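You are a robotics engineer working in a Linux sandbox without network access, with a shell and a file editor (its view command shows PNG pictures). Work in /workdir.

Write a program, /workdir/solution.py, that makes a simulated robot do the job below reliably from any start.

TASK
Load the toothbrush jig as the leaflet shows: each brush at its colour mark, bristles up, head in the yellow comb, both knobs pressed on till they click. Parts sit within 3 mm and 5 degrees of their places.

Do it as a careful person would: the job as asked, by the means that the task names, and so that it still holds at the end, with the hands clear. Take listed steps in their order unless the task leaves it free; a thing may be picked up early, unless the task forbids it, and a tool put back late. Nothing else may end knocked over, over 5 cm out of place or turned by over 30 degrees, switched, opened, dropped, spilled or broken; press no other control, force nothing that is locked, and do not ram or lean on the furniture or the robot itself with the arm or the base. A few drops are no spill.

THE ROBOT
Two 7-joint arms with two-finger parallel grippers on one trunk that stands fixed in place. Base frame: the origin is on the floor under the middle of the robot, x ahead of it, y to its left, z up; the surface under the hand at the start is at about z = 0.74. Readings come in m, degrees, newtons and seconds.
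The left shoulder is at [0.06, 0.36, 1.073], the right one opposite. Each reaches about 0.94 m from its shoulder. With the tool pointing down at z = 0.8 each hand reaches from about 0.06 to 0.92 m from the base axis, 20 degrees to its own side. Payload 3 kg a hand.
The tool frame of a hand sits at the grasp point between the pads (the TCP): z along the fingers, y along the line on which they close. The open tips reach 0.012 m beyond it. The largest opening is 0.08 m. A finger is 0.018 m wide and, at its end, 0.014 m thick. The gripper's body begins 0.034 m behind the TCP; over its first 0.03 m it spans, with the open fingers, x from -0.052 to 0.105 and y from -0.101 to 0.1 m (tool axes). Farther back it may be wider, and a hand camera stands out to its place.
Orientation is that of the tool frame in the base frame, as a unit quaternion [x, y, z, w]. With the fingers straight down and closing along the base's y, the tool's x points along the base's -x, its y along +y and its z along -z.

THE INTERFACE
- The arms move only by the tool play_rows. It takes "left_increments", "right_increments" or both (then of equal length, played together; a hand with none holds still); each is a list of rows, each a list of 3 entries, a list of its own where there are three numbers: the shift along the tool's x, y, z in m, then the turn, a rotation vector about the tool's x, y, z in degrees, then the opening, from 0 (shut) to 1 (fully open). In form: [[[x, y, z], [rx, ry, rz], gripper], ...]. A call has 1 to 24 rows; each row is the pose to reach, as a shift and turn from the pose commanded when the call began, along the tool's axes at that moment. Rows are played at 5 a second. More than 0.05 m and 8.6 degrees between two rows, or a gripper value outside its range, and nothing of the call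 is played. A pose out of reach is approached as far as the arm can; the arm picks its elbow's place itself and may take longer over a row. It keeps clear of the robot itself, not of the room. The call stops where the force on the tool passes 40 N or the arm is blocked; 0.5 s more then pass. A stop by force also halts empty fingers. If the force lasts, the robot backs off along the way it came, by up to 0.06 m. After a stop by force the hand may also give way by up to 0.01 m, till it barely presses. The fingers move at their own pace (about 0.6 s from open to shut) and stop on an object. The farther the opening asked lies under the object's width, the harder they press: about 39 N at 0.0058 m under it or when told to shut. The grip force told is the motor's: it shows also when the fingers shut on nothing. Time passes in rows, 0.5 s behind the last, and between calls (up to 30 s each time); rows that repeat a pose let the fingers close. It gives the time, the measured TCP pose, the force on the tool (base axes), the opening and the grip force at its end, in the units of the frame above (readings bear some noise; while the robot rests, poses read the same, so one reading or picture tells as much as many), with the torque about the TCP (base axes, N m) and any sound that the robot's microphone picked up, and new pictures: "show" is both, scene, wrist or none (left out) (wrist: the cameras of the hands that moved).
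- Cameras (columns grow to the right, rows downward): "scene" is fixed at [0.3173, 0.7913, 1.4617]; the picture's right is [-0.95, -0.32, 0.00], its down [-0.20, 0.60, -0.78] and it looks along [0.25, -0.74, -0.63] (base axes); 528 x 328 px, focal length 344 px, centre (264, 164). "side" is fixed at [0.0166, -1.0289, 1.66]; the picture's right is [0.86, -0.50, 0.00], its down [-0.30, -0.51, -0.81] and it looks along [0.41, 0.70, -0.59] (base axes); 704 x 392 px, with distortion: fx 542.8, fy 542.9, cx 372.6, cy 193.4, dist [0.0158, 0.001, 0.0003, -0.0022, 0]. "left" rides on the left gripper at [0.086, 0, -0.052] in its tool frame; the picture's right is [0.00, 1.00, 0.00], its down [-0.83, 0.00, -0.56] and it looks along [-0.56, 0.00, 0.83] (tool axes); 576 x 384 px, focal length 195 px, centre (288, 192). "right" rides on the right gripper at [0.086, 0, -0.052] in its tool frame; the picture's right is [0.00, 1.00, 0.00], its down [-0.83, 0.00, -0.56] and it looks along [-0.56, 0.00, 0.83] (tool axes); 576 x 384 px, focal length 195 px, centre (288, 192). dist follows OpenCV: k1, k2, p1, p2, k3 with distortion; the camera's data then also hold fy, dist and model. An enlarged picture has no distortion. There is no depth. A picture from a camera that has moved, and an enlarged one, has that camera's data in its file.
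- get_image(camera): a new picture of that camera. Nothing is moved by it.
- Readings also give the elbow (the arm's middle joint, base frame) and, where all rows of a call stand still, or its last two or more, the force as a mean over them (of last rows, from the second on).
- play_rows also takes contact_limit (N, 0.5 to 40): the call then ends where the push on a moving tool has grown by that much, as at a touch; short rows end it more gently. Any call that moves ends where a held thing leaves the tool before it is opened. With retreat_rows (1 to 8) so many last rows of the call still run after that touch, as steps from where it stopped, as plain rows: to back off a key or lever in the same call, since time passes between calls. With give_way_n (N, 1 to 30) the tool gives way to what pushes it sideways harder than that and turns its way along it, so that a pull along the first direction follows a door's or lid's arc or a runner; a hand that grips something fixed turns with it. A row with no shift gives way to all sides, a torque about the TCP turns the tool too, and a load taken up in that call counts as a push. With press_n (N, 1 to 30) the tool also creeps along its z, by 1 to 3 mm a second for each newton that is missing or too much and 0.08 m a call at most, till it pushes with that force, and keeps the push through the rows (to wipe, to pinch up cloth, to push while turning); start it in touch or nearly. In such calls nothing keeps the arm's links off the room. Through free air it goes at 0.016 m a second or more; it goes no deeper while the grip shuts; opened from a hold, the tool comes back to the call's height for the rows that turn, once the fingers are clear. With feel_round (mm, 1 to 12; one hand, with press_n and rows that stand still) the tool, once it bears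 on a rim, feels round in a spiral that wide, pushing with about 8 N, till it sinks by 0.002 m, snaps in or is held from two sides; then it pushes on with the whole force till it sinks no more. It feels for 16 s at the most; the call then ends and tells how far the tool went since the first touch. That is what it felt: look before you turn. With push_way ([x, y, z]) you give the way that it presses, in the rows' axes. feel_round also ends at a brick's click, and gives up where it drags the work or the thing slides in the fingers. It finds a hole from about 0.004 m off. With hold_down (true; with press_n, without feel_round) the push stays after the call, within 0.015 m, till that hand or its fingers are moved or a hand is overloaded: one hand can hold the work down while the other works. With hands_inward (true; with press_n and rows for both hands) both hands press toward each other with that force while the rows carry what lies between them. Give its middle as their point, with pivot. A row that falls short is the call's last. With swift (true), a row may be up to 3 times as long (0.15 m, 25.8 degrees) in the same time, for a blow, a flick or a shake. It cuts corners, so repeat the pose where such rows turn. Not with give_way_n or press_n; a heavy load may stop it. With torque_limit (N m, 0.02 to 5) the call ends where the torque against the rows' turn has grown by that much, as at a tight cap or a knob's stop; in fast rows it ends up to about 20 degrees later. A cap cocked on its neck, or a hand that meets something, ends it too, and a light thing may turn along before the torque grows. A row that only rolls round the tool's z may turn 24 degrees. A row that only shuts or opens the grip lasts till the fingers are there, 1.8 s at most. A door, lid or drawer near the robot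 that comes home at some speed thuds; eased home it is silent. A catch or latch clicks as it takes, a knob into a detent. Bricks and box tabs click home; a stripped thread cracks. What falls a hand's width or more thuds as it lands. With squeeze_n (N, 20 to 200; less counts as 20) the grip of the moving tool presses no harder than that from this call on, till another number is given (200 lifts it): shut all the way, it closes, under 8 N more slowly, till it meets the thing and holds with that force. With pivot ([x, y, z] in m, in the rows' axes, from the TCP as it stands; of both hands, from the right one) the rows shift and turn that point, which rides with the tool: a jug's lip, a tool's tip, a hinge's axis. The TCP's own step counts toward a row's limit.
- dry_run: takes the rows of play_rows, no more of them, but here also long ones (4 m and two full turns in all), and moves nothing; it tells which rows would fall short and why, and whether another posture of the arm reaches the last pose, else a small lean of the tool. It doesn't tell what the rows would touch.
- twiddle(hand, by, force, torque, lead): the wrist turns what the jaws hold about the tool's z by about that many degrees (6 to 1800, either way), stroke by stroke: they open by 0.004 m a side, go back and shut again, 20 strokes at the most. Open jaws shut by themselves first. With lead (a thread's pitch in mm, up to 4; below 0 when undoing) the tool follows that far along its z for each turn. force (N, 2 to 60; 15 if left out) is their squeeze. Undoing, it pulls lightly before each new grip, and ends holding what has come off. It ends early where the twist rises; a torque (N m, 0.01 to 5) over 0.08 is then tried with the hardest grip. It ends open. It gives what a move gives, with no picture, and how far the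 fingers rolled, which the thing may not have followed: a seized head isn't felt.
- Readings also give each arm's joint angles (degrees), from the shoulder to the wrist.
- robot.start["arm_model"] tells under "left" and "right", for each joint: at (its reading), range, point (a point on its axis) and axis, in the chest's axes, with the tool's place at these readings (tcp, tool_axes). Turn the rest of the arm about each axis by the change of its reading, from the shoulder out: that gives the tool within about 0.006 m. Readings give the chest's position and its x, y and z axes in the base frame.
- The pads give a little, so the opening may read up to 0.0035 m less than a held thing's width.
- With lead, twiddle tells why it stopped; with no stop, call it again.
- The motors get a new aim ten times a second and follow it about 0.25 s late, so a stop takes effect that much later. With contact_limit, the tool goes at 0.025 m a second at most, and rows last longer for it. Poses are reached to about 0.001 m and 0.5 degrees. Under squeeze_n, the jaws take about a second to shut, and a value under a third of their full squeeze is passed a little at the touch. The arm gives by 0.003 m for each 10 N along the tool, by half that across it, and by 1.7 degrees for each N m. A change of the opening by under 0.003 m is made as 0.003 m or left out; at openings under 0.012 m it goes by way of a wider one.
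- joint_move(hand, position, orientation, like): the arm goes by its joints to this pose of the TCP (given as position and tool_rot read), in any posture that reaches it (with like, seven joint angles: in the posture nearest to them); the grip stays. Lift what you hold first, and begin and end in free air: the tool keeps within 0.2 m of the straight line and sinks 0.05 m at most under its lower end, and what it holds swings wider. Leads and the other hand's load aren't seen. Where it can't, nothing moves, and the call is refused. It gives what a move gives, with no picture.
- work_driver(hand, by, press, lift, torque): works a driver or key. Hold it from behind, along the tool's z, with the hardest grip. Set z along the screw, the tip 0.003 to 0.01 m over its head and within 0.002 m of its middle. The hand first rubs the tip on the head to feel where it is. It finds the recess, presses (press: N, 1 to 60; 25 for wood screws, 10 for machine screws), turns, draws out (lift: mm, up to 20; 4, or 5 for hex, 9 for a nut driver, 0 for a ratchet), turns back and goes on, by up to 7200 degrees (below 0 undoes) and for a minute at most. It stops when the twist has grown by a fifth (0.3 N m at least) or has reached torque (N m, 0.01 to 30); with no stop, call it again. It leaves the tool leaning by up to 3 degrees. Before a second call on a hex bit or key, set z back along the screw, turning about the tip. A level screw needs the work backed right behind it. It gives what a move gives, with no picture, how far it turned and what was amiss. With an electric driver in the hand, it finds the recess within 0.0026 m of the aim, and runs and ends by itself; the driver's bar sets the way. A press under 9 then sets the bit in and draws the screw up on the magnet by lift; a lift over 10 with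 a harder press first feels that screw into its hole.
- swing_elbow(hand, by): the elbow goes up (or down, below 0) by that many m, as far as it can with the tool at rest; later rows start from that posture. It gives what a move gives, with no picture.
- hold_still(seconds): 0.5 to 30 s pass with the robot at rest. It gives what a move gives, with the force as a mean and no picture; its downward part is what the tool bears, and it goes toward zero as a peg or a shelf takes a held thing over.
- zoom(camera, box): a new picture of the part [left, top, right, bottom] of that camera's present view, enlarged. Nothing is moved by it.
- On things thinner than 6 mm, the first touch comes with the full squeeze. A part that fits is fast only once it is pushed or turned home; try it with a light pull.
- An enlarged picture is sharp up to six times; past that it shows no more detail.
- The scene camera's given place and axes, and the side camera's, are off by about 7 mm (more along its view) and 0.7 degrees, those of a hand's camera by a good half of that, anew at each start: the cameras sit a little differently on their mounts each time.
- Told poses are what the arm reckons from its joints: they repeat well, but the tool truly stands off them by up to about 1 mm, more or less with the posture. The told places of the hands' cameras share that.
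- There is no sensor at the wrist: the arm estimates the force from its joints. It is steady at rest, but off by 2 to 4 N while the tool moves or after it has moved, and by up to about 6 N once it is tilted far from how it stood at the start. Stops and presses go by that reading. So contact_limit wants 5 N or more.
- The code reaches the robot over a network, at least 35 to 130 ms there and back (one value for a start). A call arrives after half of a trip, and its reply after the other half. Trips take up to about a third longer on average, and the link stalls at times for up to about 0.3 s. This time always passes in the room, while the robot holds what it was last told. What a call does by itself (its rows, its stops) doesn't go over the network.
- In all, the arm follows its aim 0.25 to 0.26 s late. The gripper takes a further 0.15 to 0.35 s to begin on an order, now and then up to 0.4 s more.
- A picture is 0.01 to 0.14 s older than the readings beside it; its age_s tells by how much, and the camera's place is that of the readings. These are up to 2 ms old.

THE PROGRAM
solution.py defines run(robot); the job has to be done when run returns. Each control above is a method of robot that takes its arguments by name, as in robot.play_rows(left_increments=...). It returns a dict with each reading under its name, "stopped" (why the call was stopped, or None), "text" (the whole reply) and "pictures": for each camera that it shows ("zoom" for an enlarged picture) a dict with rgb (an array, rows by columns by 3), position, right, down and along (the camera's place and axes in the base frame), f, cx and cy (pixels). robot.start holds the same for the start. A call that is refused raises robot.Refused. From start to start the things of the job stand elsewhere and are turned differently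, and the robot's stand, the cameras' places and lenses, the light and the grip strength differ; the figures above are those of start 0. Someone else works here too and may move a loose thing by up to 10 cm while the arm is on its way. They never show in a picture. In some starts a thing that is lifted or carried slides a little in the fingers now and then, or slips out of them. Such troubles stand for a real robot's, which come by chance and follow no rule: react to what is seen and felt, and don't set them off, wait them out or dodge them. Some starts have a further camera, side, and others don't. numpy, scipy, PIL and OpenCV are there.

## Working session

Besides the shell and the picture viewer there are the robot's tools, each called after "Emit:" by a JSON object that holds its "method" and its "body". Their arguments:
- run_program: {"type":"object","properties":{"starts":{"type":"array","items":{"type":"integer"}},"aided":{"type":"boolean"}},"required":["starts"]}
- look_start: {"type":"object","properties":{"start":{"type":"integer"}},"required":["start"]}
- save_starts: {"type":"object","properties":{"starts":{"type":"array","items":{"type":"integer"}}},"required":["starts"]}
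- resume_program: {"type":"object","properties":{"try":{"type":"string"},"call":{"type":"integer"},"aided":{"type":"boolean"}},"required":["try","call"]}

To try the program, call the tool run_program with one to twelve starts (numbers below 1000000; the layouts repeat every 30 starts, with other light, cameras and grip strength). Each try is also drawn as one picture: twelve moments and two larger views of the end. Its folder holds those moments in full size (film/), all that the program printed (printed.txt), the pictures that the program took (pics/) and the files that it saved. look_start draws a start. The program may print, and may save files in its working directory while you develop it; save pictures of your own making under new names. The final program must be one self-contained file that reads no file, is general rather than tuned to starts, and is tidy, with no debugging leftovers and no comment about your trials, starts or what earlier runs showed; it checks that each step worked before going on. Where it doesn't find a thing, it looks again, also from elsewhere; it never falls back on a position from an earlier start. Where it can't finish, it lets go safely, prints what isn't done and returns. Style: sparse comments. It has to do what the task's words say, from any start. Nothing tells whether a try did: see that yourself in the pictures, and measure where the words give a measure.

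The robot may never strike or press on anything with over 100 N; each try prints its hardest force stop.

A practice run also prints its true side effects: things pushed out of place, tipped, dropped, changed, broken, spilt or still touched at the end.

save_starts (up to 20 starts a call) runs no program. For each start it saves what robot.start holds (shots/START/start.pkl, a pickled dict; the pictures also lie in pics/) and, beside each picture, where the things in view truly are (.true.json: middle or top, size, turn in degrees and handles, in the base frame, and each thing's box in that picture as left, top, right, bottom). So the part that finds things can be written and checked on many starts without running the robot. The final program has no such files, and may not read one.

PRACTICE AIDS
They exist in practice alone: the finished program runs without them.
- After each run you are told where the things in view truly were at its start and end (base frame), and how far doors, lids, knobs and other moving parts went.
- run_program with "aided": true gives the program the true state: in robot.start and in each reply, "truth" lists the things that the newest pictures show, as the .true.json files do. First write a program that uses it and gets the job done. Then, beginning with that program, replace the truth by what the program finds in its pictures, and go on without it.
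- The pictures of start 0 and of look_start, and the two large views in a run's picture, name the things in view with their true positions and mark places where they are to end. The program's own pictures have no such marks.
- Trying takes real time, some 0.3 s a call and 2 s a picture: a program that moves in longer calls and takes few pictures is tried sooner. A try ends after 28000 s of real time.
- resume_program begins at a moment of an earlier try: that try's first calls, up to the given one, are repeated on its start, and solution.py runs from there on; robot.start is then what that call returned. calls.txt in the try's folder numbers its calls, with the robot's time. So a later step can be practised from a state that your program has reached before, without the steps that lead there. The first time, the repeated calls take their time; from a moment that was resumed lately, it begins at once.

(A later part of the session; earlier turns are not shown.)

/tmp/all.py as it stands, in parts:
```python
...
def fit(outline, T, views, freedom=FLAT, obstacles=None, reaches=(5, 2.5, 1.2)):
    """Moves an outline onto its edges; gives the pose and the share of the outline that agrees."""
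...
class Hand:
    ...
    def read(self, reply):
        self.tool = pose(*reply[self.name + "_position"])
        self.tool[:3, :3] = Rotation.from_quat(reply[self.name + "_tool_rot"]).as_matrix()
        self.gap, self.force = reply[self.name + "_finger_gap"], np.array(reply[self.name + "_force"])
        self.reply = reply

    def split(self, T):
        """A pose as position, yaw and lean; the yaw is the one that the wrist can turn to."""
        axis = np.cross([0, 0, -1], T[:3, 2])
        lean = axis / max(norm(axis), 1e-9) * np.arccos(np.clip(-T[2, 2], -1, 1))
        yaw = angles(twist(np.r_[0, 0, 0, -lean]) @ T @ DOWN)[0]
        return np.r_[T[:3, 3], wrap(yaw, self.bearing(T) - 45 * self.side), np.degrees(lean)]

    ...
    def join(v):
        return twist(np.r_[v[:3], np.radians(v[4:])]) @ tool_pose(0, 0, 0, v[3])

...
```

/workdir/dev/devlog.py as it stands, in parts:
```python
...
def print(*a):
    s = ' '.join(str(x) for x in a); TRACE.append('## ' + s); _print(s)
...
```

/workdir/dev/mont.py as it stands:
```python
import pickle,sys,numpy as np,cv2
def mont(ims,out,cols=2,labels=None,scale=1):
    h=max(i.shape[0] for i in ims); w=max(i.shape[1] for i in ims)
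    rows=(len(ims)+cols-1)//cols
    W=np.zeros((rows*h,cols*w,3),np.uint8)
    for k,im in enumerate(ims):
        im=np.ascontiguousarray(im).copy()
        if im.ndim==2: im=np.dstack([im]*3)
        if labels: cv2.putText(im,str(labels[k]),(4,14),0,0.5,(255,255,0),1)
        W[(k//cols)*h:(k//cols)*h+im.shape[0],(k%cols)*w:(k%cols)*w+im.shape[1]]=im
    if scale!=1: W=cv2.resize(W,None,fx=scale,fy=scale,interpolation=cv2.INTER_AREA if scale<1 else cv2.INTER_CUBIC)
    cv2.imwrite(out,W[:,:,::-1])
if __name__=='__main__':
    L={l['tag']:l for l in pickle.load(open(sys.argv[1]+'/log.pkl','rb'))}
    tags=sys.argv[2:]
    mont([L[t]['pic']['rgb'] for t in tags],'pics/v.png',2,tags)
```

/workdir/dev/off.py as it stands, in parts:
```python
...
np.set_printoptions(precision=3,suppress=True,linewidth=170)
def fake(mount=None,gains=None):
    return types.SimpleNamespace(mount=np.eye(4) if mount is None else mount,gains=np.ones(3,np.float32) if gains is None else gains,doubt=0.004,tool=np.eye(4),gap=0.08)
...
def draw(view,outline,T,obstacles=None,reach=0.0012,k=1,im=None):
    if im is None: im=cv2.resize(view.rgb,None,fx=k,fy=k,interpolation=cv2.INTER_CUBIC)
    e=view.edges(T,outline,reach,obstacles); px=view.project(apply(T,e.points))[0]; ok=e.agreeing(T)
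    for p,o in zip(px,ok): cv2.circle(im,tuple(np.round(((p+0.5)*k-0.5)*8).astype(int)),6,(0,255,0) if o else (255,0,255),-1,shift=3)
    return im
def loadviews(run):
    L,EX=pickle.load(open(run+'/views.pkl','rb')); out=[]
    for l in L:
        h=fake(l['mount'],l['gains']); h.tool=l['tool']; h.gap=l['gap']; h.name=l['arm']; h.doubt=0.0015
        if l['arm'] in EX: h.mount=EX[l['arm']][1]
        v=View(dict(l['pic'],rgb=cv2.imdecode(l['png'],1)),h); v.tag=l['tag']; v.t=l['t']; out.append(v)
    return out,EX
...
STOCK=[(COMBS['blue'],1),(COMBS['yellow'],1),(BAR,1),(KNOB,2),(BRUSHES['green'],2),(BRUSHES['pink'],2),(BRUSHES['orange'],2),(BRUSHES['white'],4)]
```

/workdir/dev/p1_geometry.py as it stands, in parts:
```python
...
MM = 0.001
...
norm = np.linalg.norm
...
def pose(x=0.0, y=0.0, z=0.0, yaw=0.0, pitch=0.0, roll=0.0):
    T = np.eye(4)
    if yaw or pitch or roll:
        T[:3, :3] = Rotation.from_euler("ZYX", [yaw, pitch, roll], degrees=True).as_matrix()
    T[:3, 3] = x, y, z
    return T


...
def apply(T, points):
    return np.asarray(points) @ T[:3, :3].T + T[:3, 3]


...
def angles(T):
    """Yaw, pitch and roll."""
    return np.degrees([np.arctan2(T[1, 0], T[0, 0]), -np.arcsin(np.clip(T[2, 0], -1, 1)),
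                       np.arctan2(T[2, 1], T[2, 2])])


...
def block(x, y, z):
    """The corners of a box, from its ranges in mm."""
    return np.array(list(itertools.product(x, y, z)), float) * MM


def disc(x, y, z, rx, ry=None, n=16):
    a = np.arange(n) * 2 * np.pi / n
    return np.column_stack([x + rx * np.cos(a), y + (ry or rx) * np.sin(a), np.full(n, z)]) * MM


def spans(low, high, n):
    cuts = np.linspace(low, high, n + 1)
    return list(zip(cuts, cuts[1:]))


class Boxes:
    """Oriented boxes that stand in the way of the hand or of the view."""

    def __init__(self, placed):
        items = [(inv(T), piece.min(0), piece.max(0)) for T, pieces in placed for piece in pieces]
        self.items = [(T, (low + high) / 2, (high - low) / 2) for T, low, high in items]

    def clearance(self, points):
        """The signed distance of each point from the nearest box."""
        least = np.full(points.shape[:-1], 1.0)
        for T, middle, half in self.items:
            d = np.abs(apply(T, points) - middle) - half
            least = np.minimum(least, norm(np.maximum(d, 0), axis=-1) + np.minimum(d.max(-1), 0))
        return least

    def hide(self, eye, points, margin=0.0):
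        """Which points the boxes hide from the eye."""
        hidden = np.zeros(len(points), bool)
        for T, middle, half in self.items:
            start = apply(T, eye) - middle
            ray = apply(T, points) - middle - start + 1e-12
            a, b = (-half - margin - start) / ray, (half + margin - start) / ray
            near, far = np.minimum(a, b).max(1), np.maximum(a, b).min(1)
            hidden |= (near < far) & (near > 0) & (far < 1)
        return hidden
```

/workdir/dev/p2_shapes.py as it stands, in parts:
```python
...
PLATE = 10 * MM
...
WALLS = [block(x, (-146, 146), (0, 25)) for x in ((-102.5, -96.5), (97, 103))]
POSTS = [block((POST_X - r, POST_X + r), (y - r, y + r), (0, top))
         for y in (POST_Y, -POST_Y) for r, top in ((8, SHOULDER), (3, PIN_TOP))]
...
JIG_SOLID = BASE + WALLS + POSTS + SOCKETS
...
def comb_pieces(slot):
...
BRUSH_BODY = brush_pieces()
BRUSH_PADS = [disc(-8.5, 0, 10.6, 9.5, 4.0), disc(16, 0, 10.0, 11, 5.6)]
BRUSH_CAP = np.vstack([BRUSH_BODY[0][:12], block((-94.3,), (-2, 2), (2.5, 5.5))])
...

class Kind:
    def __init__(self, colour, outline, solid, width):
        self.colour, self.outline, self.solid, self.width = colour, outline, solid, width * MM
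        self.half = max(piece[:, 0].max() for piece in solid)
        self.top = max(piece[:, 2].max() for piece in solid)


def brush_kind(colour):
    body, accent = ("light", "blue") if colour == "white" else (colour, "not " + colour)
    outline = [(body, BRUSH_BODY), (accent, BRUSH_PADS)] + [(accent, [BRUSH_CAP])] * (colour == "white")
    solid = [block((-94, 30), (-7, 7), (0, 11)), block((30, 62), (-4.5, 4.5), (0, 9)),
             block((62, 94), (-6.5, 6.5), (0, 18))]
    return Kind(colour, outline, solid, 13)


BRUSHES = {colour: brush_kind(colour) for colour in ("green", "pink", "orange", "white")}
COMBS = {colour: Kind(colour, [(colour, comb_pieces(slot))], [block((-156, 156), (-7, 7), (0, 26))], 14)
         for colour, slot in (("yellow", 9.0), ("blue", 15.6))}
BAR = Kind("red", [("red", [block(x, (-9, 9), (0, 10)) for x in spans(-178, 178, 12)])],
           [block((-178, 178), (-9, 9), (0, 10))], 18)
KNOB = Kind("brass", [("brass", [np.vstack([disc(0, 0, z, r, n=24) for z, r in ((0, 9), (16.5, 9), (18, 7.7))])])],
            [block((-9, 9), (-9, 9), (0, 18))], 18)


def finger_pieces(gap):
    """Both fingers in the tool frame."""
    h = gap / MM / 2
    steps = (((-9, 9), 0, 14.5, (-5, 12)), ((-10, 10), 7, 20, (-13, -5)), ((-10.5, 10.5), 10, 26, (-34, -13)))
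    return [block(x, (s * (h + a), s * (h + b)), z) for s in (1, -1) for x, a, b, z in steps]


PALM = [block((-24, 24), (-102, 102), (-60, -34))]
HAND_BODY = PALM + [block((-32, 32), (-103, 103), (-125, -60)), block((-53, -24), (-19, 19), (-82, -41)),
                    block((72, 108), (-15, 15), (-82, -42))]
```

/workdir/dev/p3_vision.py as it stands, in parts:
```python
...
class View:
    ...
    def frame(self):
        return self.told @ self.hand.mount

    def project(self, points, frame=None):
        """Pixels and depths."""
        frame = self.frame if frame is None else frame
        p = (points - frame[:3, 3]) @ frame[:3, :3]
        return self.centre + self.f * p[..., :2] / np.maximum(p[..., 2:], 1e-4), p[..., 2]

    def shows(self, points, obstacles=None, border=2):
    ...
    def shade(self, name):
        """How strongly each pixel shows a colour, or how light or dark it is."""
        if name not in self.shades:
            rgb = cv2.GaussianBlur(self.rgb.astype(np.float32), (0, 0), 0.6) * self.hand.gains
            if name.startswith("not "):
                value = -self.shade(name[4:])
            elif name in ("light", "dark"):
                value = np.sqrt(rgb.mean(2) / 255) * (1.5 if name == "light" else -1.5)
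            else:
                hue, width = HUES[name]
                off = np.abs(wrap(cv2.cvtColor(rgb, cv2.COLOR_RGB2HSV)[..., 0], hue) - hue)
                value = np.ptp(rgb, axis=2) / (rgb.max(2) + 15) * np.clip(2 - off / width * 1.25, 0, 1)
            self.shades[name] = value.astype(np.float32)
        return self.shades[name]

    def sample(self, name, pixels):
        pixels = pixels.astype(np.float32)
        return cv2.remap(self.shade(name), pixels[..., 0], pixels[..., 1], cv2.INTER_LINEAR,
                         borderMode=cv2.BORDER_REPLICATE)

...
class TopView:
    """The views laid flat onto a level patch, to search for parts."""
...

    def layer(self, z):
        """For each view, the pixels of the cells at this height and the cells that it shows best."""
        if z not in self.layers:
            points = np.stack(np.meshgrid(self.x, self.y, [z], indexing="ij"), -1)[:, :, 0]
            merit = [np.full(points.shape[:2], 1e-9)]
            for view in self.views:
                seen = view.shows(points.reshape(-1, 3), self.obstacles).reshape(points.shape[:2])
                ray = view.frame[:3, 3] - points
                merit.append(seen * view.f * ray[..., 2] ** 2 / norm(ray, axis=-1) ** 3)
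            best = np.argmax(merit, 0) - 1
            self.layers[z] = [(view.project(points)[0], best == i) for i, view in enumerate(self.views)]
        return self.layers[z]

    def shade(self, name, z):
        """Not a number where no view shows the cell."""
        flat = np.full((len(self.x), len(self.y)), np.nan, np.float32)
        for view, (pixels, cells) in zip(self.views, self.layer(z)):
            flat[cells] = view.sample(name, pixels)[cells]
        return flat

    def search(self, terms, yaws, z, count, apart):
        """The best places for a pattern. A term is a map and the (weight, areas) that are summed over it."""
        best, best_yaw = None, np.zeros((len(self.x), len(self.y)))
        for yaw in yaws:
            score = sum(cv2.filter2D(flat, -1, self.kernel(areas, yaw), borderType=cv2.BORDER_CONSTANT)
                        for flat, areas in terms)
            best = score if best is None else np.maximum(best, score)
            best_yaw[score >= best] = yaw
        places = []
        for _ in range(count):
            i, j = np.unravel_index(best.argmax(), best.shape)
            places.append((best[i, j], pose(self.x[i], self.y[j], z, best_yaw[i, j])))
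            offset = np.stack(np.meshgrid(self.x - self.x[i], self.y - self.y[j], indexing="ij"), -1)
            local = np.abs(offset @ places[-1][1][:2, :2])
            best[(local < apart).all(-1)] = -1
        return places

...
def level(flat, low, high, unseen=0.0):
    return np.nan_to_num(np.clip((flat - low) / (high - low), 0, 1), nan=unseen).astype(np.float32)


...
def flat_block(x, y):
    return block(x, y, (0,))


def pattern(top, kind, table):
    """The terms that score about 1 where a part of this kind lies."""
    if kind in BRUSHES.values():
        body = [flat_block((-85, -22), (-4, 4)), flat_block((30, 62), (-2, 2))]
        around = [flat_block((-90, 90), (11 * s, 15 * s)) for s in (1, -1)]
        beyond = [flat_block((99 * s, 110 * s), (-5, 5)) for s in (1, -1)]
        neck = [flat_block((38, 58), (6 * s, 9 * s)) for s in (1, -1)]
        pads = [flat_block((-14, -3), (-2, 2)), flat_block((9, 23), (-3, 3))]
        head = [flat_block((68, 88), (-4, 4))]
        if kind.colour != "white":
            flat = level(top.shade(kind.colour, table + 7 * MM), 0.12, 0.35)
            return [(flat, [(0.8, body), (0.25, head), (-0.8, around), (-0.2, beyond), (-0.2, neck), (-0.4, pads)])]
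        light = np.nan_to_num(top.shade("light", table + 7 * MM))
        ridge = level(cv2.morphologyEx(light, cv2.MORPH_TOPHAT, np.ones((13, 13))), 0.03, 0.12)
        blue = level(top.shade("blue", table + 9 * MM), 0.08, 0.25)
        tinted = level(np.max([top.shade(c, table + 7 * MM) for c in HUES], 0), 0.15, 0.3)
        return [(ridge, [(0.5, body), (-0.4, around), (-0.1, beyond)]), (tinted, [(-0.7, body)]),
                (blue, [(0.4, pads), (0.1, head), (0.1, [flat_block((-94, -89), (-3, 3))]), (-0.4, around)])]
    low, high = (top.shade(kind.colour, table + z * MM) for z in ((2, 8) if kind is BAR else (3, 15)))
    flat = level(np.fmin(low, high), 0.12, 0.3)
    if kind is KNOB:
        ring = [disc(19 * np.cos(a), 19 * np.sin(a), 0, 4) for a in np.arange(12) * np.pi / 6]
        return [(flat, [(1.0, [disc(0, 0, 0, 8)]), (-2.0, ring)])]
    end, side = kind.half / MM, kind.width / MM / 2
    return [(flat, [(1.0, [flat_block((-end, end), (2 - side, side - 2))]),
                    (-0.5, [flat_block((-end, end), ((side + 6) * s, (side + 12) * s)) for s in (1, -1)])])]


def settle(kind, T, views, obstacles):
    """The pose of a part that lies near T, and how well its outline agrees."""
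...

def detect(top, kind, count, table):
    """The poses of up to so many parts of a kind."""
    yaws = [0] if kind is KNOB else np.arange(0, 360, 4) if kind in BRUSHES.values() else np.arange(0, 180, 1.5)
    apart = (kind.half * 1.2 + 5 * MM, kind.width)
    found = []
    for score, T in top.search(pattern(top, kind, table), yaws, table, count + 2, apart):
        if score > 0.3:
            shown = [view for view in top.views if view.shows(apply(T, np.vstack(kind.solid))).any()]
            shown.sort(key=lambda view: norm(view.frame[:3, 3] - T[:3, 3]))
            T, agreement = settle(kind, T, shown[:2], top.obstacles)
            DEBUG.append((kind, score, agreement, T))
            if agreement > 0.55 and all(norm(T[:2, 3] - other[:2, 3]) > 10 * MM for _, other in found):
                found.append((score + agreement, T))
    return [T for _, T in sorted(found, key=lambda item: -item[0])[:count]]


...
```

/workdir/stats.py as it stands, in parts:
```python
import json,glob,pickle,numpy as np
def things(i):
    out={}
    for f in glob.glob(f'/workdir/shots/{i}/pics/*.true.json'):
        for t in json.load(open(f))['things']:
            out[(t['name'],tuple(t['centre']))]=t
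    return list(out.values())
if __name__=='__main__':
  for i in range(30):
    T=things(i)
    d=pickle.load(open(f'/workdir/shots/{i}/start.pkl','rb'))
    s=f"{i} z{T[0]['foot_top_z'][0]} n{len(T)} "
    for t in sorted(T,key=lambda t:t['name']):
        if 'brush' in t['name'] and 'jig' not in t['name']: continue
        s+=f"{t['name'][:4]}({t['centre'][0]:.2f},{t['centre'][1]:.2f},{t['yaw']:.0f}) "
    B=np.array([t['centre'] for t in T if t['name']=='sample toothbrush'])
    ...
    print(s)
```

View /workdir/pics/v.png

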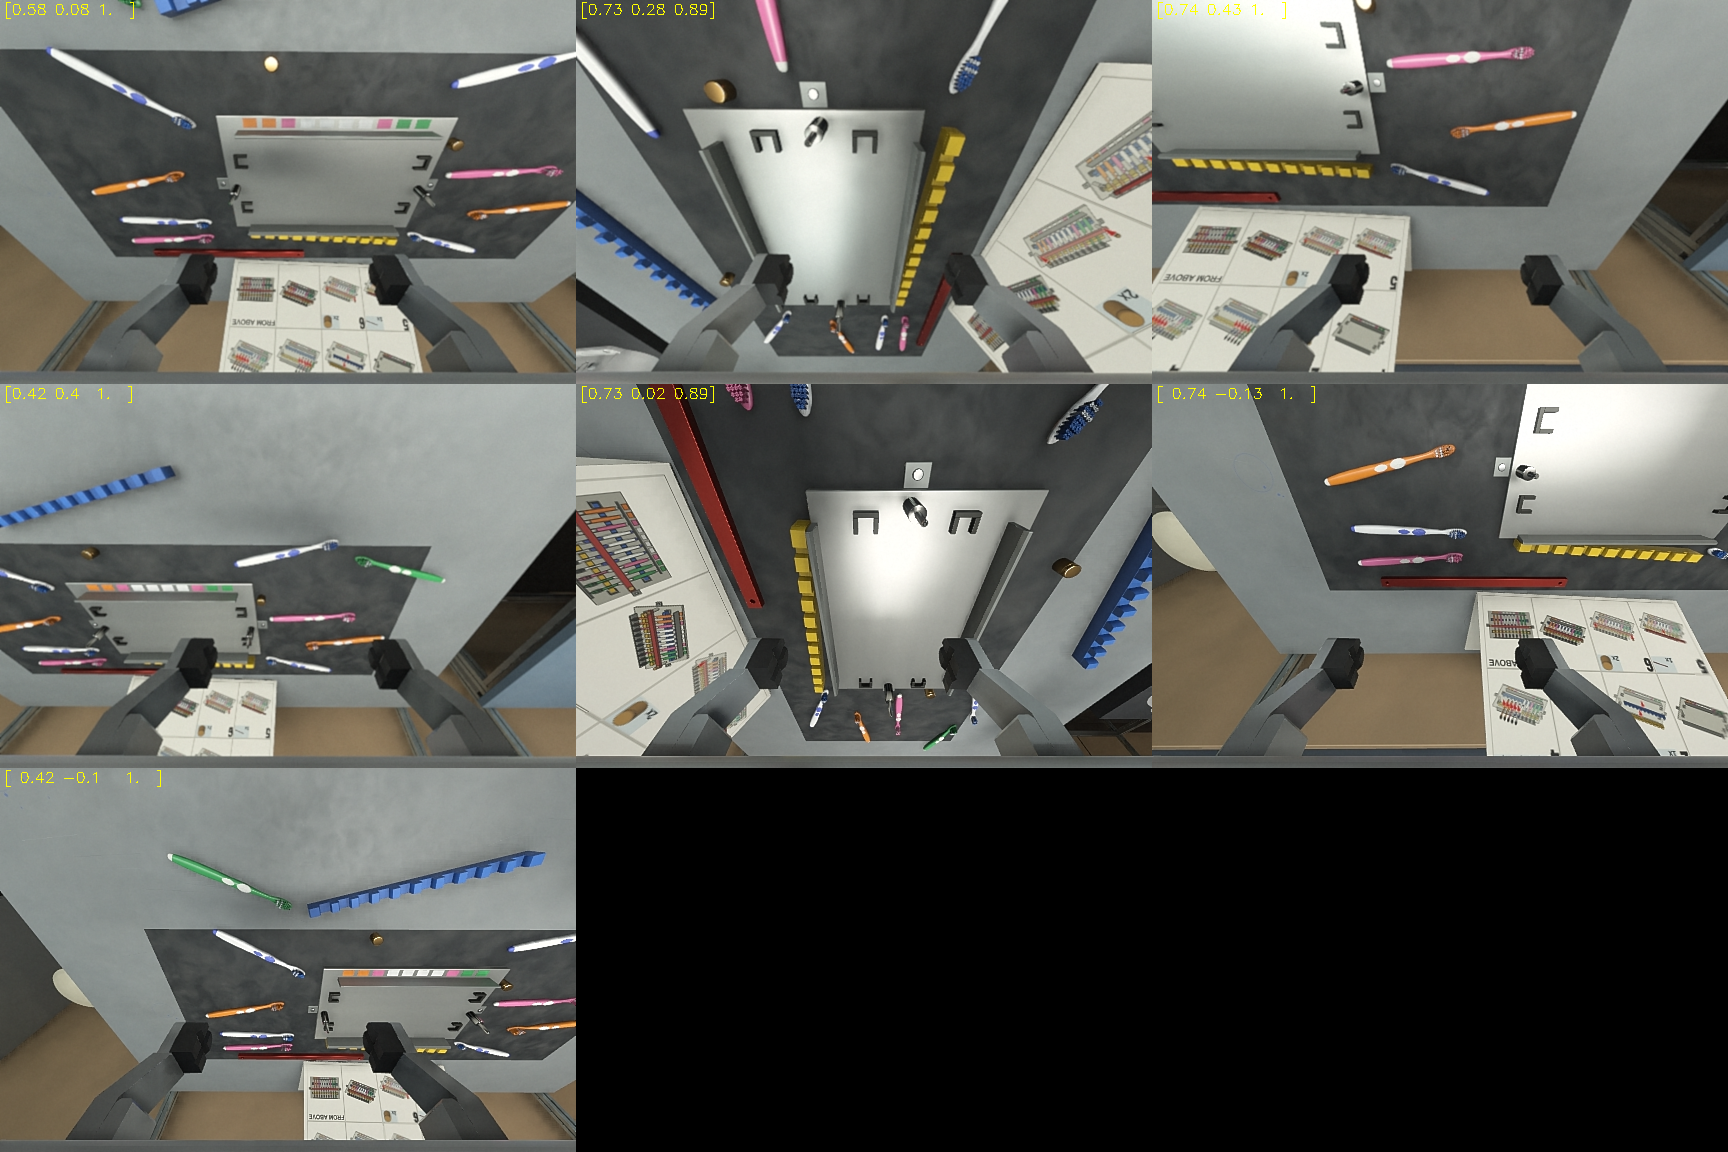

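```bash
cd /workdir/dev; python3 - <<'E'
import re
s=open('p1_geometry.py').read()
a=s.index('class Boxes:')
s=s[:a]+'''class Boxes:
    """Oriented boxes that stand in the way of the hand or of the view."""

    def __init__(self, placed):
        items = [(T, piece.min(0), piece.max(0)) for T, pieces in placed for piece in pieces]
        self.middle = np.array([apply(T, (low + high) / 2) for T, low, high in items])
        self.axes = np.array([T[:3, :3].T for T, _, _ in items])
        self.half = np.array([(high - low) / 2 for _, low, high in items])

    def clearance(self, other, T, limit=20 * MM):
        """The least gap, up to the limit, to other boxes that are moved by T."""
        middle, axes = apply(T, other.middle), other.axes @ T[:3, :3].T
        extent = [np.einsum("nak,na->nk", np.abs(a), h) for a, h in ((self.axes, self.half), (axes, other.half))]
        offset = self.middle[:, None] - middle
        i, j = np.nonzero((np.abs(offset) - extent[0][:, None] - extent[1] < limit).all(-1))
        if not len(i):
            return limit
        a, b = self.axes[i], axes[j]
        ways = np.concatenate([a, b, np.cross(a[:, :, None], b[:, None]).reshape(-1, 9, 3) + 1e-9], 1)
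        ways /= norm(ways, axis=2, keepdims=True)
        gaps = np.abs(ways @ offset[i, j, :, None])
        for own, half in ((a, self.half[i]), (b, other.half[j])):
            gaps -= np.abs(ways @ own.transpose(0, 2, 1)) @ half[..., None]
        return min(limit, gaps.max(1).min())

    def hide(self, eye, points, margin=0.0):
        """Which points the boxes hide from the eye."""
        hidden = np.zeros(len(points), bool)
        for middle, axes, half in zip(self.middle, self.axes, self.half + margin):
            start, ray = axes @ (eye - middle), (points - eye) @ axes.T + 1e-12
            a, b = (-half - start) / ray, (half - start) / ray
            near, far = np.minimum(a, b).max(1), np.maximum(a, b).min(1)
            hidden |= (near < far) & (near > 0) & (far < 1)
        return hidden


'''
open('p1_geometry.py','w').write(s)

s=open('p2_shapes.py').read()
a=s.index('class Kind:'); b=s.index('def finger_pieces')
s=s[:a]+'''class Kind:
    """A sort of part. Its flank is the height up to which the pads can grip; turns leave it looking the same."""

    def __init__(self, name, colour, outline, solid, width, flank, turns):
        self.name, self.colour, self.outline, self.solid, self.turns = name, colour, outline, solid, turns
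        self.width, self.flank = width * MM, flank * MM
        self.corners = np.vstack(solid)
        self.half, _, self.top = self.corners.max(0)


def brush_kind(colour):
    body, accent = ("light", "blue") if colour == "white" else (colour, "not " + colour)
    outline = [(body, BRUSH_BODY), (accent, BRUSH_PADS)] + [(accent, [BRUSH_CAP])] * (colour == "white")
    solid = [block((-94, 30), (-7, 7), (0, 11)), block((30, 62), (-4.5, 4.5), (0, 9)),
             block((62, 94), (-6.5, 6.5), (0, 18))]
    return Kind(colour + " brush", colour, outline, solid, 13, 8, (0,))


BRUSHES = {colour: brush_kind(colour) for colour in ("green", "pink", "orange", "white")}
COMBS = {colour: Kind(colour + " comb", colour, [(colour, comb_pieces(slot))],
                      [block((-156, 156), (-7, 7), (0, 26))], 14, 24, (0, 180))
         for colour, slot in (("blue", 15.6), ("yellow", 9.0))}
BAR = Kind("keeper bar", "red", [("red", [block(x, (-9, 9), (0, 10)) for x in spans(-178, 178, 12)])],
           [block((-178, 178), (-9, 9), (0, 10))], 18, 10, (0, 180))
KNOB = Kind("knob", "brass",
            [("brass", [np.vstack([disc(0, 0, z, r, n=24) for z, r in ((0, 9), (16.5, 9), (18, 7.7))])])],
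            [block((-9, 9), (-9, 9), (0, 18))], 18, 16, range(0, 360, 30))
LEAFLET_LEAN = 36
LEAFLET = [block((0, 20), (-215, 215), (0, 330))]


'''+s[b:]
s=s.replace('''HAND_BODY = PALM + [block((-32, 32), (-103, 103), (-125, -60)), block((-53, -24), (-19, 19), (-82, -41)),
                    block((72, 108), (-15, 15), (-82, -42))]
''','''HAND_BODY = Boxes([(pose(), PALM + [block((-32, 32), (-103, 103), (-125, -60)), block((-53, -24), (-19, 19), (-82, -41)),
                                    block((-90, 90), (-90, 90), (-230, -125))]),
                   (pose(94 * MM, 0, -65 * MM, pitch=-34), [block((-15, 15), (-15, 15), (-15, 15))])])
''')
open('p2_shapes.py','w').write(s+'\n')

s=open('p3_vision.py').read()
a=s.index('    def layer(self, z):'); b=s.index('    def search(self')
s=s[:a]+'''    def layer(self, z):
        """For each view, the pixels of the cells at this height and its rank in showing them."""
        if z not in self.layers:
            points = np.stack(np.meshgrid(self.x, self.y, [z], indexing="ij"), -1)[:, :, 0]
            merit = []
            for view in self.views:
                seen = view.shows(points.reshape(-1, 3), self.obstacles).reshape(points.shape[:2])
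                ray = view.frame[:3, 3] - points
                merit.append(seen * view.f * ray[..., 2] ** 2 / norm(ray, axis=-1) ** 3)
            self.layers[z] = [(view.project(points)[0], np.where(own > 0, sum(m > own for m in merit), np.inf))
                              for view, own in zip(self.views, merit)]
        return self.layers[z]

    def shade(self, name, z, best=1):
        """The mean over the best views; not a number where none shows the cell."""
        layer = self.layer(z)
        count = sum(rank < best for _, rank in layer)
        total = sum(view.sample(name, pixels) * (rank < best) for view, (pixels, rank) in zip(self.views, layer))
        return np.where(count > 0, total / np.maximum(count, 1), np.nan).astype(np.float32)

'''+s[b:]
a=s.index('    low, high = (top.shade(kind.colour'); b=s.index('    end, side = kind.half')
s=s[:a]+'''    if kind is KNOB:
        ring = [disc(22 * np.cos(a), 22 * np.sin(a), 0, 4) for a in np.arange(12) * np.pi / 6]
        flat = level(top.shade("brass", table + 9 * MM, 3), 0.08, 0.25)
        return [(flat, [(1.0, [disc(0, 0, 0, 7.5)]), (-2.0, ring)])]
    low, high = (top.shade(kind.colour, table + z * MM) for z in ((2, 8) if kind is BAR else (3, 15)))
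    flat = level(np.fmin(low, high), 0.12, 0.3)
'''+s[b:]
a=s.index('def detect(')
s=s[:a]+'''def detect(top, kind, count, table, others):
    """The poses of up to so many parts of a kind, apart from the others."""
    yaws = [0] if kind is KNOB else np.arange(0, 360, 4) if kind in BRUSHES.values() else np.arange(0, 180, 1.5)
    apart = (kind.half * 1.2 + 5 * MM, kind.width)
    found, core = [], Boxes([(pose(), [block((-1, 1), (-1, 1), (4, 6))])])
    for score, T in top.search(pattern(top, kind, table), yaws, table, count + (6 if kind is KNOB else 1), apart):
        taken = Boxes(others + [(S, kind.solid) for S in found])
        if score > 0.6 and len(found) < count and taken.clearance(core, T) > (8 if kind is KNOB else 2) * MM:
            shown = [view for view in top.views if view.shows(apply(T, kind.corners)).any()]
            shown.sort(key=lambda view: norm(view.frame[:3, 3] - T[:3, 3]))
            T, agreement = settle(kind, T, shown[:2], top.obstacles)
            note(kind.name, round(score, 2), round(agreement, 2), show(T))
            if score + agreement > 1.15:
                found.append(T)
    return found


def spot_leaflet(views, jig):
    """The middle of the foot of the leaflet, which stands behind the jig."""
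    top = TopView(views, apply(jig, (0.27, 0, 0))[:2], (0.13, 0.5))
    light = top.shade("light", jig[2, 3] - PLATE)
    areas = [(s, [flat_block((3 * s, 12 * s), (-200, 200))]) for s in (1, -1)]
    areas += [(-s, [flat_block((3 * s, 12 * s), (220 * e, 270 * e)) for e in (1, -1)]) for s in (1, -1)]
    light = np.where(np.isnan(light), np.nanmedian(light, 1, keepdims=True), light)
    yaws = angles(jig)[0] + np.arange(-10, 11, 1.0)
    score, T = top.search([(np.nan_to_num(light), areas)], yaws, jig[2, 3] - PLATE, 1, (0.1, 0.1))[0]
    note("leaflet", score, show(T))
    return T if score > 0.03 else None


'''
open('p3_vision.py','w').write(s)

s=open('off.py').read()
s=s.replace("def fake(","""NOTES=[]
def note(*a): NOTES.append(' '.join(str(x) for x in a))
def show(T): return np.round(np.r_[T[:3, 3] * 1000, angles(T)], 1).tolist()
def fake(""")
open('off.py','w').write(s)
E
cat > td.py <<'E'
from off import *
for run in sys.argv[1:]:
    i=int(run.split('start')[-1])%30
    V,EX=loadviews(run); J=EX['left'][0]; V=[v for v in V if v.tag in('survey','first')][:7]
    t0=time.time(); NOTES.clear()
    spot_leaflet(V,J)
    top=TopView(V,(0.63,J[1,3]),(0.40,0.68),Boxes([(J,WALLS+POSTS)]))
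    T=things(i); others=[(J,JIG_SOLID)]
    for kind,n in STOCK[:3]+STOCK[4:]+STOCK[3:4]:
        F=detect(top,kind,n,J[2,3]-PLATE,others); others+=[(P,kind.solid) for P in F]
        print(kind.name,len(F),n,[round(min(norm(np.array(t['centre'][:2])-P[:2,3]) for t in T)*1000,1) for P in F],end='; ')
    print(); print([n for n in NOTES if n.startswith(('knob','leaf'))])
    print(run,time.time()-t0,show(J))
E
python3 td.py ../runs/010_start*
```

```text
Traceback (most recent call last):
  File "/workdir/dev/td.py", line 6, in <module>
    spot_leaflet(V,J)
    ~~~~~~~~~~~~^^^^^
  File "/tmp/all.py", line 545, in spot_leaflet
    score, T = top.search([(np.nan_to_num(light), areas)], yaws, jig[2, 3] - PLATE, 1, (0.1, 0.1))[0]
               ~~~~~~~~~~^^^^^^^^^^^^^^^^^^^^^^^^^^^^^^^^^^^^^^^^^^^^^^^^^^^^^^^^^^^^^^^^^^^^^^^^^
  File "/tmp/all.py", line 389, in search
    score = sum(cv2.filter2D(flat, -1, self.kernel(areas, yaw), borderType=cv2.BORDER_CONSTANT)
  File "/tmp/all.py", line 389, in <genexpr>
    score = sum(cv2.filter2D(flat, -1, self.kernel(areas, yaw), borderType=cv2.BORDER_CONSTANT)
                                       ~~~~~~~~~~~^^^^^^^^^^^^
  File "/tmp/all.py", line 411, in kernel
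    kernel += weight * cover / cover.sum()
              ~~~~~~~^~~~~~~
OverflowError: Python integer -1 out of bounds for uint8
```

```bash
cd /workdir/dev; sed -i 's|kernel += weight \* cover / cover.sum()|kernel += cover / cover.sum() * weight|' p3_vision.py; python3 td.py ../runs/010_start*
```

```text
blue comb 1 1 [np.float64(2.8)]; yellow comb 1 1 [np.float64(1.0)]; keeper bar 1 1 [np.float64(1.2)]; green brush 2 2 [np.float64(1.8), np.float64(0.1)]; pink brush 2 2 [np.float64(1.3), np.float64(1.3)]; orange brush 2 2 [np.float64(0.7), np.float64(2.1)]; white brush 4 4 [np.float64(1.9), np.float64(1.2), np.float64(2.0), np.float64(1.0)]; knob 2 2 [np.float64(1.2), np.float64(0.7)]; 
['leaflet 0.6925483 [1041.1, 229.6, 739.4, 10.0, -0.0, 0.0]', 'knob 0.99 0.83 [413.2, -242.9, 739.4, 0.0, -0.0, 0.0]', 'knob 0.95 0.76 [564.4, 241.4, 739.4, 0.0, -0.0, 0.0]']
../runs/010_start0 22.081920623779297 [683.1, -50.5, 749.4, 0.0, -0.0, 0.0]
blue comb 1 1 [np.float64(0.6)]; yellow comb 1 1 [np.float64(0.5)]; keeper bar 1 1 [np.float64(0.5)]; green brush 2 2 [np.float64(1.1), np.float64(0.9)]; pink brush 2 2 [np.float64(1.8), np.float64(1.3)]; orange brush 2 2 [np.float64(0.7), np.float64(0.7)]; white brush 4 4 [np.float64(0.9), np.float64(0.3), np.float64(1.2), np.float64(1.9)]; knob 2 2 [np.float64(1.5), np.float64(1.5)]; 
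['leaflet 0.7226874 [824.1, 99.9, 739.3, 3.0, -0.0, 0.0]', 'knob 0.98 0.7 [498.7, 56.4, 739.3, 0.0, -0.0, 0.0]', 'knob 0.97 0.92 [604.6, 343.6, 739.3, 0.0, -0.0, 0.0]']
../runs/010_start1 21.380447387695312 [684.1, 149.7, 749.3, 0.0, -0.0, 0.0]
blue comb 1 1 [np.float64(1.0)]; yellow comb 1 1 [np.float64(0.7)]; keeper bar 1 1 [np.float64(0.7)]; green brush 2 2 [np.float64(0.7), np.float64(0.4)]; pink brush 2 2 [np.float64(2.5), np.float64(1.1)]; orange brush 2 2 [np.float64(2.1), np.float64(1.1)]; white brush 4 4 [np.float64(0.9), np.float64(1.9), np.float64(2.4), np.float64(0.4)]; knob 2 2 [np.float64(0.6), np.float64(1.1)]; 
['leaflet 0.80762863 [823.9, 123.2, 739.8, -2.9, 0.0, 0.0]', 'knob 1.0 0.93 [531.6, -154.3, 739.8, 0.0, -0.0, 0.0]', 'knob 0.95 0.56 [490.2, 166.1, 739.8, 0.0, -0.0, 0.0]']
../runs/010_start2 22.073487758636475 [683.9, 50.8, 749.8, 0.1, -0.0, 0.0]
```

```bash
cd /workdir/dev; sed -i 's|borderType=cv2.BORDER_CONSTANT|borderType=cv2.BORDER_REPLICATE|' p3_vision.py
cat > t1.py <<'E'
from off import *
for run in sys.argv[1:]:
    V,EX=loadviews(run); J=EX['left'][0]; V=[v for v in V if v.tag in('survey','first')][:7]
    NOTES.clear(); L=spot_leaflet(V,J); print(NOTES)
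    ims=[]
    for v in (V[1],V[5]):
        im=v.rgb.copy()
        for piece,T in ((LEAFLET[0],L@pose(pitch=LEAFLET_LEAN)),):
            for a,b in itertools.combinations(piece,2):
                if (a!=b).sum()==1:
                    P=apply(T,np.linspace(a,b,200)); px,d=v.project(P)
                    for p in px[d>0.02]:
                        if abs(p).max()<1000: cv2.circle(im,tuple(np.round(p).astype(int)),0,(255,0,0))
        ims.append(im)
mont(ims,'../pics/v.png',2)
E
python3 t1.py ../runs/010_start*
```

```text
['leaflet 0.31157765 [925.1, -62.4, 739.4, 0.0, -0.0, 0.0]']
['leaflet 0.37771073 [924.1, 257.9, 739.3, 10.0, -0.0, 0.0]']
['leaflet 0.45282468 [841.9, 119.2, 739.8, 2.1, -0.0, 0.0]']
```

View /workdir/pics/v.png

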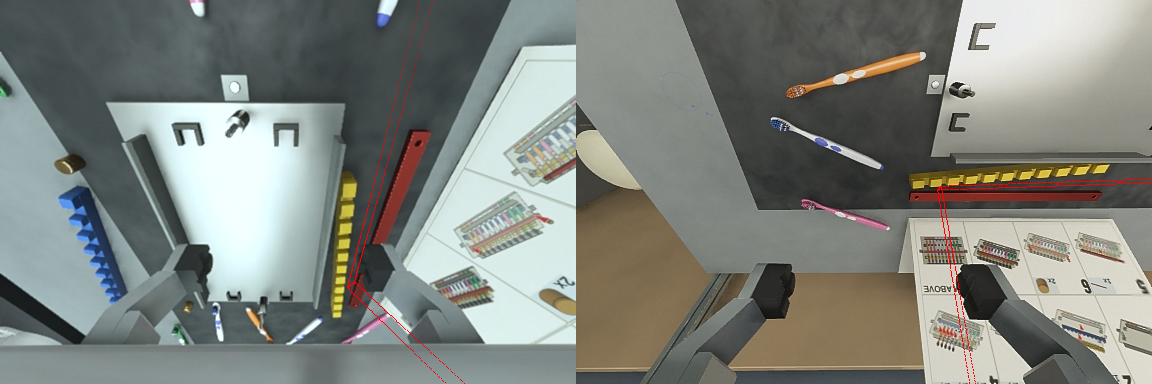

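```bash
cd /workdir/dev; python3 - <<'E'
s=open('p3_vision.py').read()
s=s.replace('''            elif name in ("light", "dark"):
                value = np.sqrt(rgb.mean(2) / 255) * (1.5 if name == "light" else -1.5)
''','''            elif name == "light":
                value = 1.5 * np.sqrt(rgb.min(2) / 255)
''').replace('"dark"','"not light"')
a=s.index('def spot_leaflet')
s=s[:a]+'''def spot_leaflet(views, jig):
    """The middle of the foot of the leaflet, which stands behind the jig."""
    table = jig[2, 3] - PLATE
    top = TopView(views, apply(jig, (0.27, 0, 0))[:2], (0.12, 0.5))
    light = top.shade("light", table, 3)
    usual = np.nanpercentile(light, 40, axis=1, keepdims=True)
    areas = [(1.0, [flat_block((2, 30), (-208, 208))]), (-1.0, [flat_block((-12, -2), (-208, 208))]),
             (-0.5, [flat_block((2, 15), (216 * s, 250 * s)) for s in (1, -1)])]
    score, T = top.search([(level(light - usual, 0.06, 0.16), areas)], angles(jig)[0] + np.arange(-10, 11), table, 1,
                          (0.1, 0.1))[0]
    note("leaflet", score, show(T))
    return T if score > 0.3 else None


'''
open('p3_vision.py','w').write(s)
E
sed -i 's/"dark"/"not light"/' t_survey.py
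python3 t1.py ../runs/010_start*; python3 td.py ../runs/010_start* | sed 's/np.float64//g'
```

```text
['leaflet 0.88768196 [923.1, -54.4, 739.4, 0.0, -0.0, 0.0]']
['leaflet 0.9579145 [922.1, 159.9, 739.3, -3.0, 0.0, 0.0]']
['leaflet 0.96024185 [931.9, 65.2, 739.8, -0.9, 0.0, 0.0]']
blue comb 1 1 [(2.8)]; yellow comb 1 1 [(1.0)]; keeper bar 1 1 [(1.2)]; green brush 2 2 [(1.8), (0.1)]; pink brush 2 2 [(1.3), (1.3)]; orange brush 2 2 [(0.7), (2.1)]; white brush 4 4 [(1.8), (1.3), (2.1), (1.0)]; knob 2 2 [(1.2), (0.7)]; 
['leaflet 0.88768196 [923.1, -54.4, 739.4, 0.0, -0.0, 0.0]', 'knob 0.99 0.83 [413.2, -242.9, 739.4, 0.0, -0.0, 0.0]', 'knob 0.95 0.76 [564.4, 241.4, 739.4, 0.0, -0.0, 0.0]']
../runs/010_start0 21.67888593673706 [683.1, -50.5, 749.4, 0.0, -0.0, 0.0]
blue comb 1 1 [(0.6)]; yellow comb 1 1 [(0.5)]; keeper bar 1 1 [(0.5)]; green brush 2 2 [(1.1), (0.9)]; pink brush 2 2 [(1.8), (1.3)]; orange brush 2 2 [(0.7), (0.7)]; white brush 4 4 [(0.9), (0.4), (1.2), (1.7)]; knob 2 2 [(1.5), (1.5)]; 
['leaflet 0.9579145 [922.1, 159.9, 739.3, -3.0, 0.0, 0.0]', 'knob 0.98 0.7 [498.7, 56.4, 739.3, 0.0, -0.0, 0.0]', 'knob 0.97 0.92 [604.6, 343.6, 739.3, 0.0, -0.0, 0.0]']
../runs/010_start1 21.050597667694092 [684.1, 149.7, 749.3, 0.0, -0.0, 0.0]
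blue comb 1 1 [(1.0)]; yellow comb 1 1 [(0.7)]; keeper bar 1 1 [(0.7)]; green brush 2 2 [(0.7), (0.4)]; pink brush 2 2 [(2.5), (1.1)]; orange brush 2 2 [(2.1), (1.1)]; white brush 4 4 [(0.8), (2.4), (2.2), (0.4)]; knob 2 2 [(0.6), (1.1)]; 
['leaflet 0.96024185 [931.9, 65.2, 739.8, -0.9, 0.0, 0.0]', 'knob 1.0 0.93 [531.6, -154.3, 739.8, 0.0, -0.0, 0.0]', 'knob 0.95 0.56 [490.2, 166.1, 739.8, 0.0, -0.0, 0.0]']
../runs/010_start2 15.905883312225342 [683.9, 50.8, 749.8, 0.1, -0.0, 0.0]
```

View /workdir/pics/v.png

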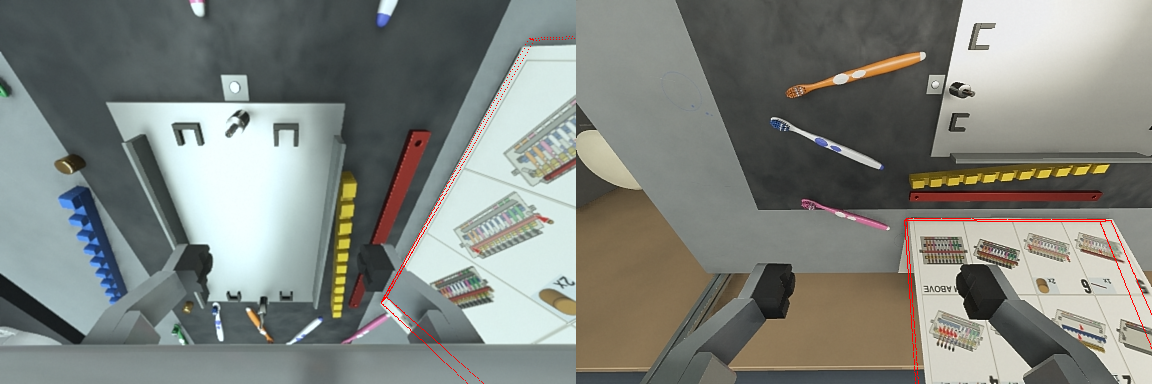

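```bash
cd /workdir/dev; cat > t1.py <<'E'
from off import *
ims=[]
for run in sys.argv[1:]:
    V,EX=loadviews(run); J=EX['left'][0]; V=[v for v in V if v.tag in('survey','first')][:7]
    NOTES.clear(); L=spot_leaflet(V,J)
    O=[('light',[block((0,),y,z) for y in spans(-210,210,6) for z in spans(0,290,6)])]
    best=max((fit(O,L@pose(pitch=p),V,(0,1,4,5),Boxes([(J,WALLS+POSTS)]),(15,8,4,2)) for p in (15,20,25,30,36)),key=lambda r:r[1])
    print(show(best[0]),best[1])
    ims+=[draw(v,O,best[0],reach=0.002) for v in (V[2],V[5])]
mont(ims,'../pics/v.png',2)
E
python3 t1.py ../runs/010_start*
```

```text
[916.8, -53.2, 744.0, 0.1, 29.5, 0.0] 0.9852941176470589
[917.7, 158.0, 742.4, -4.5, 31.4, -0.9] 0.8538681948424068
[926.0, 63.5, 744.1, -0.6, 30.0, 0.2] 0.9440993788819876
```

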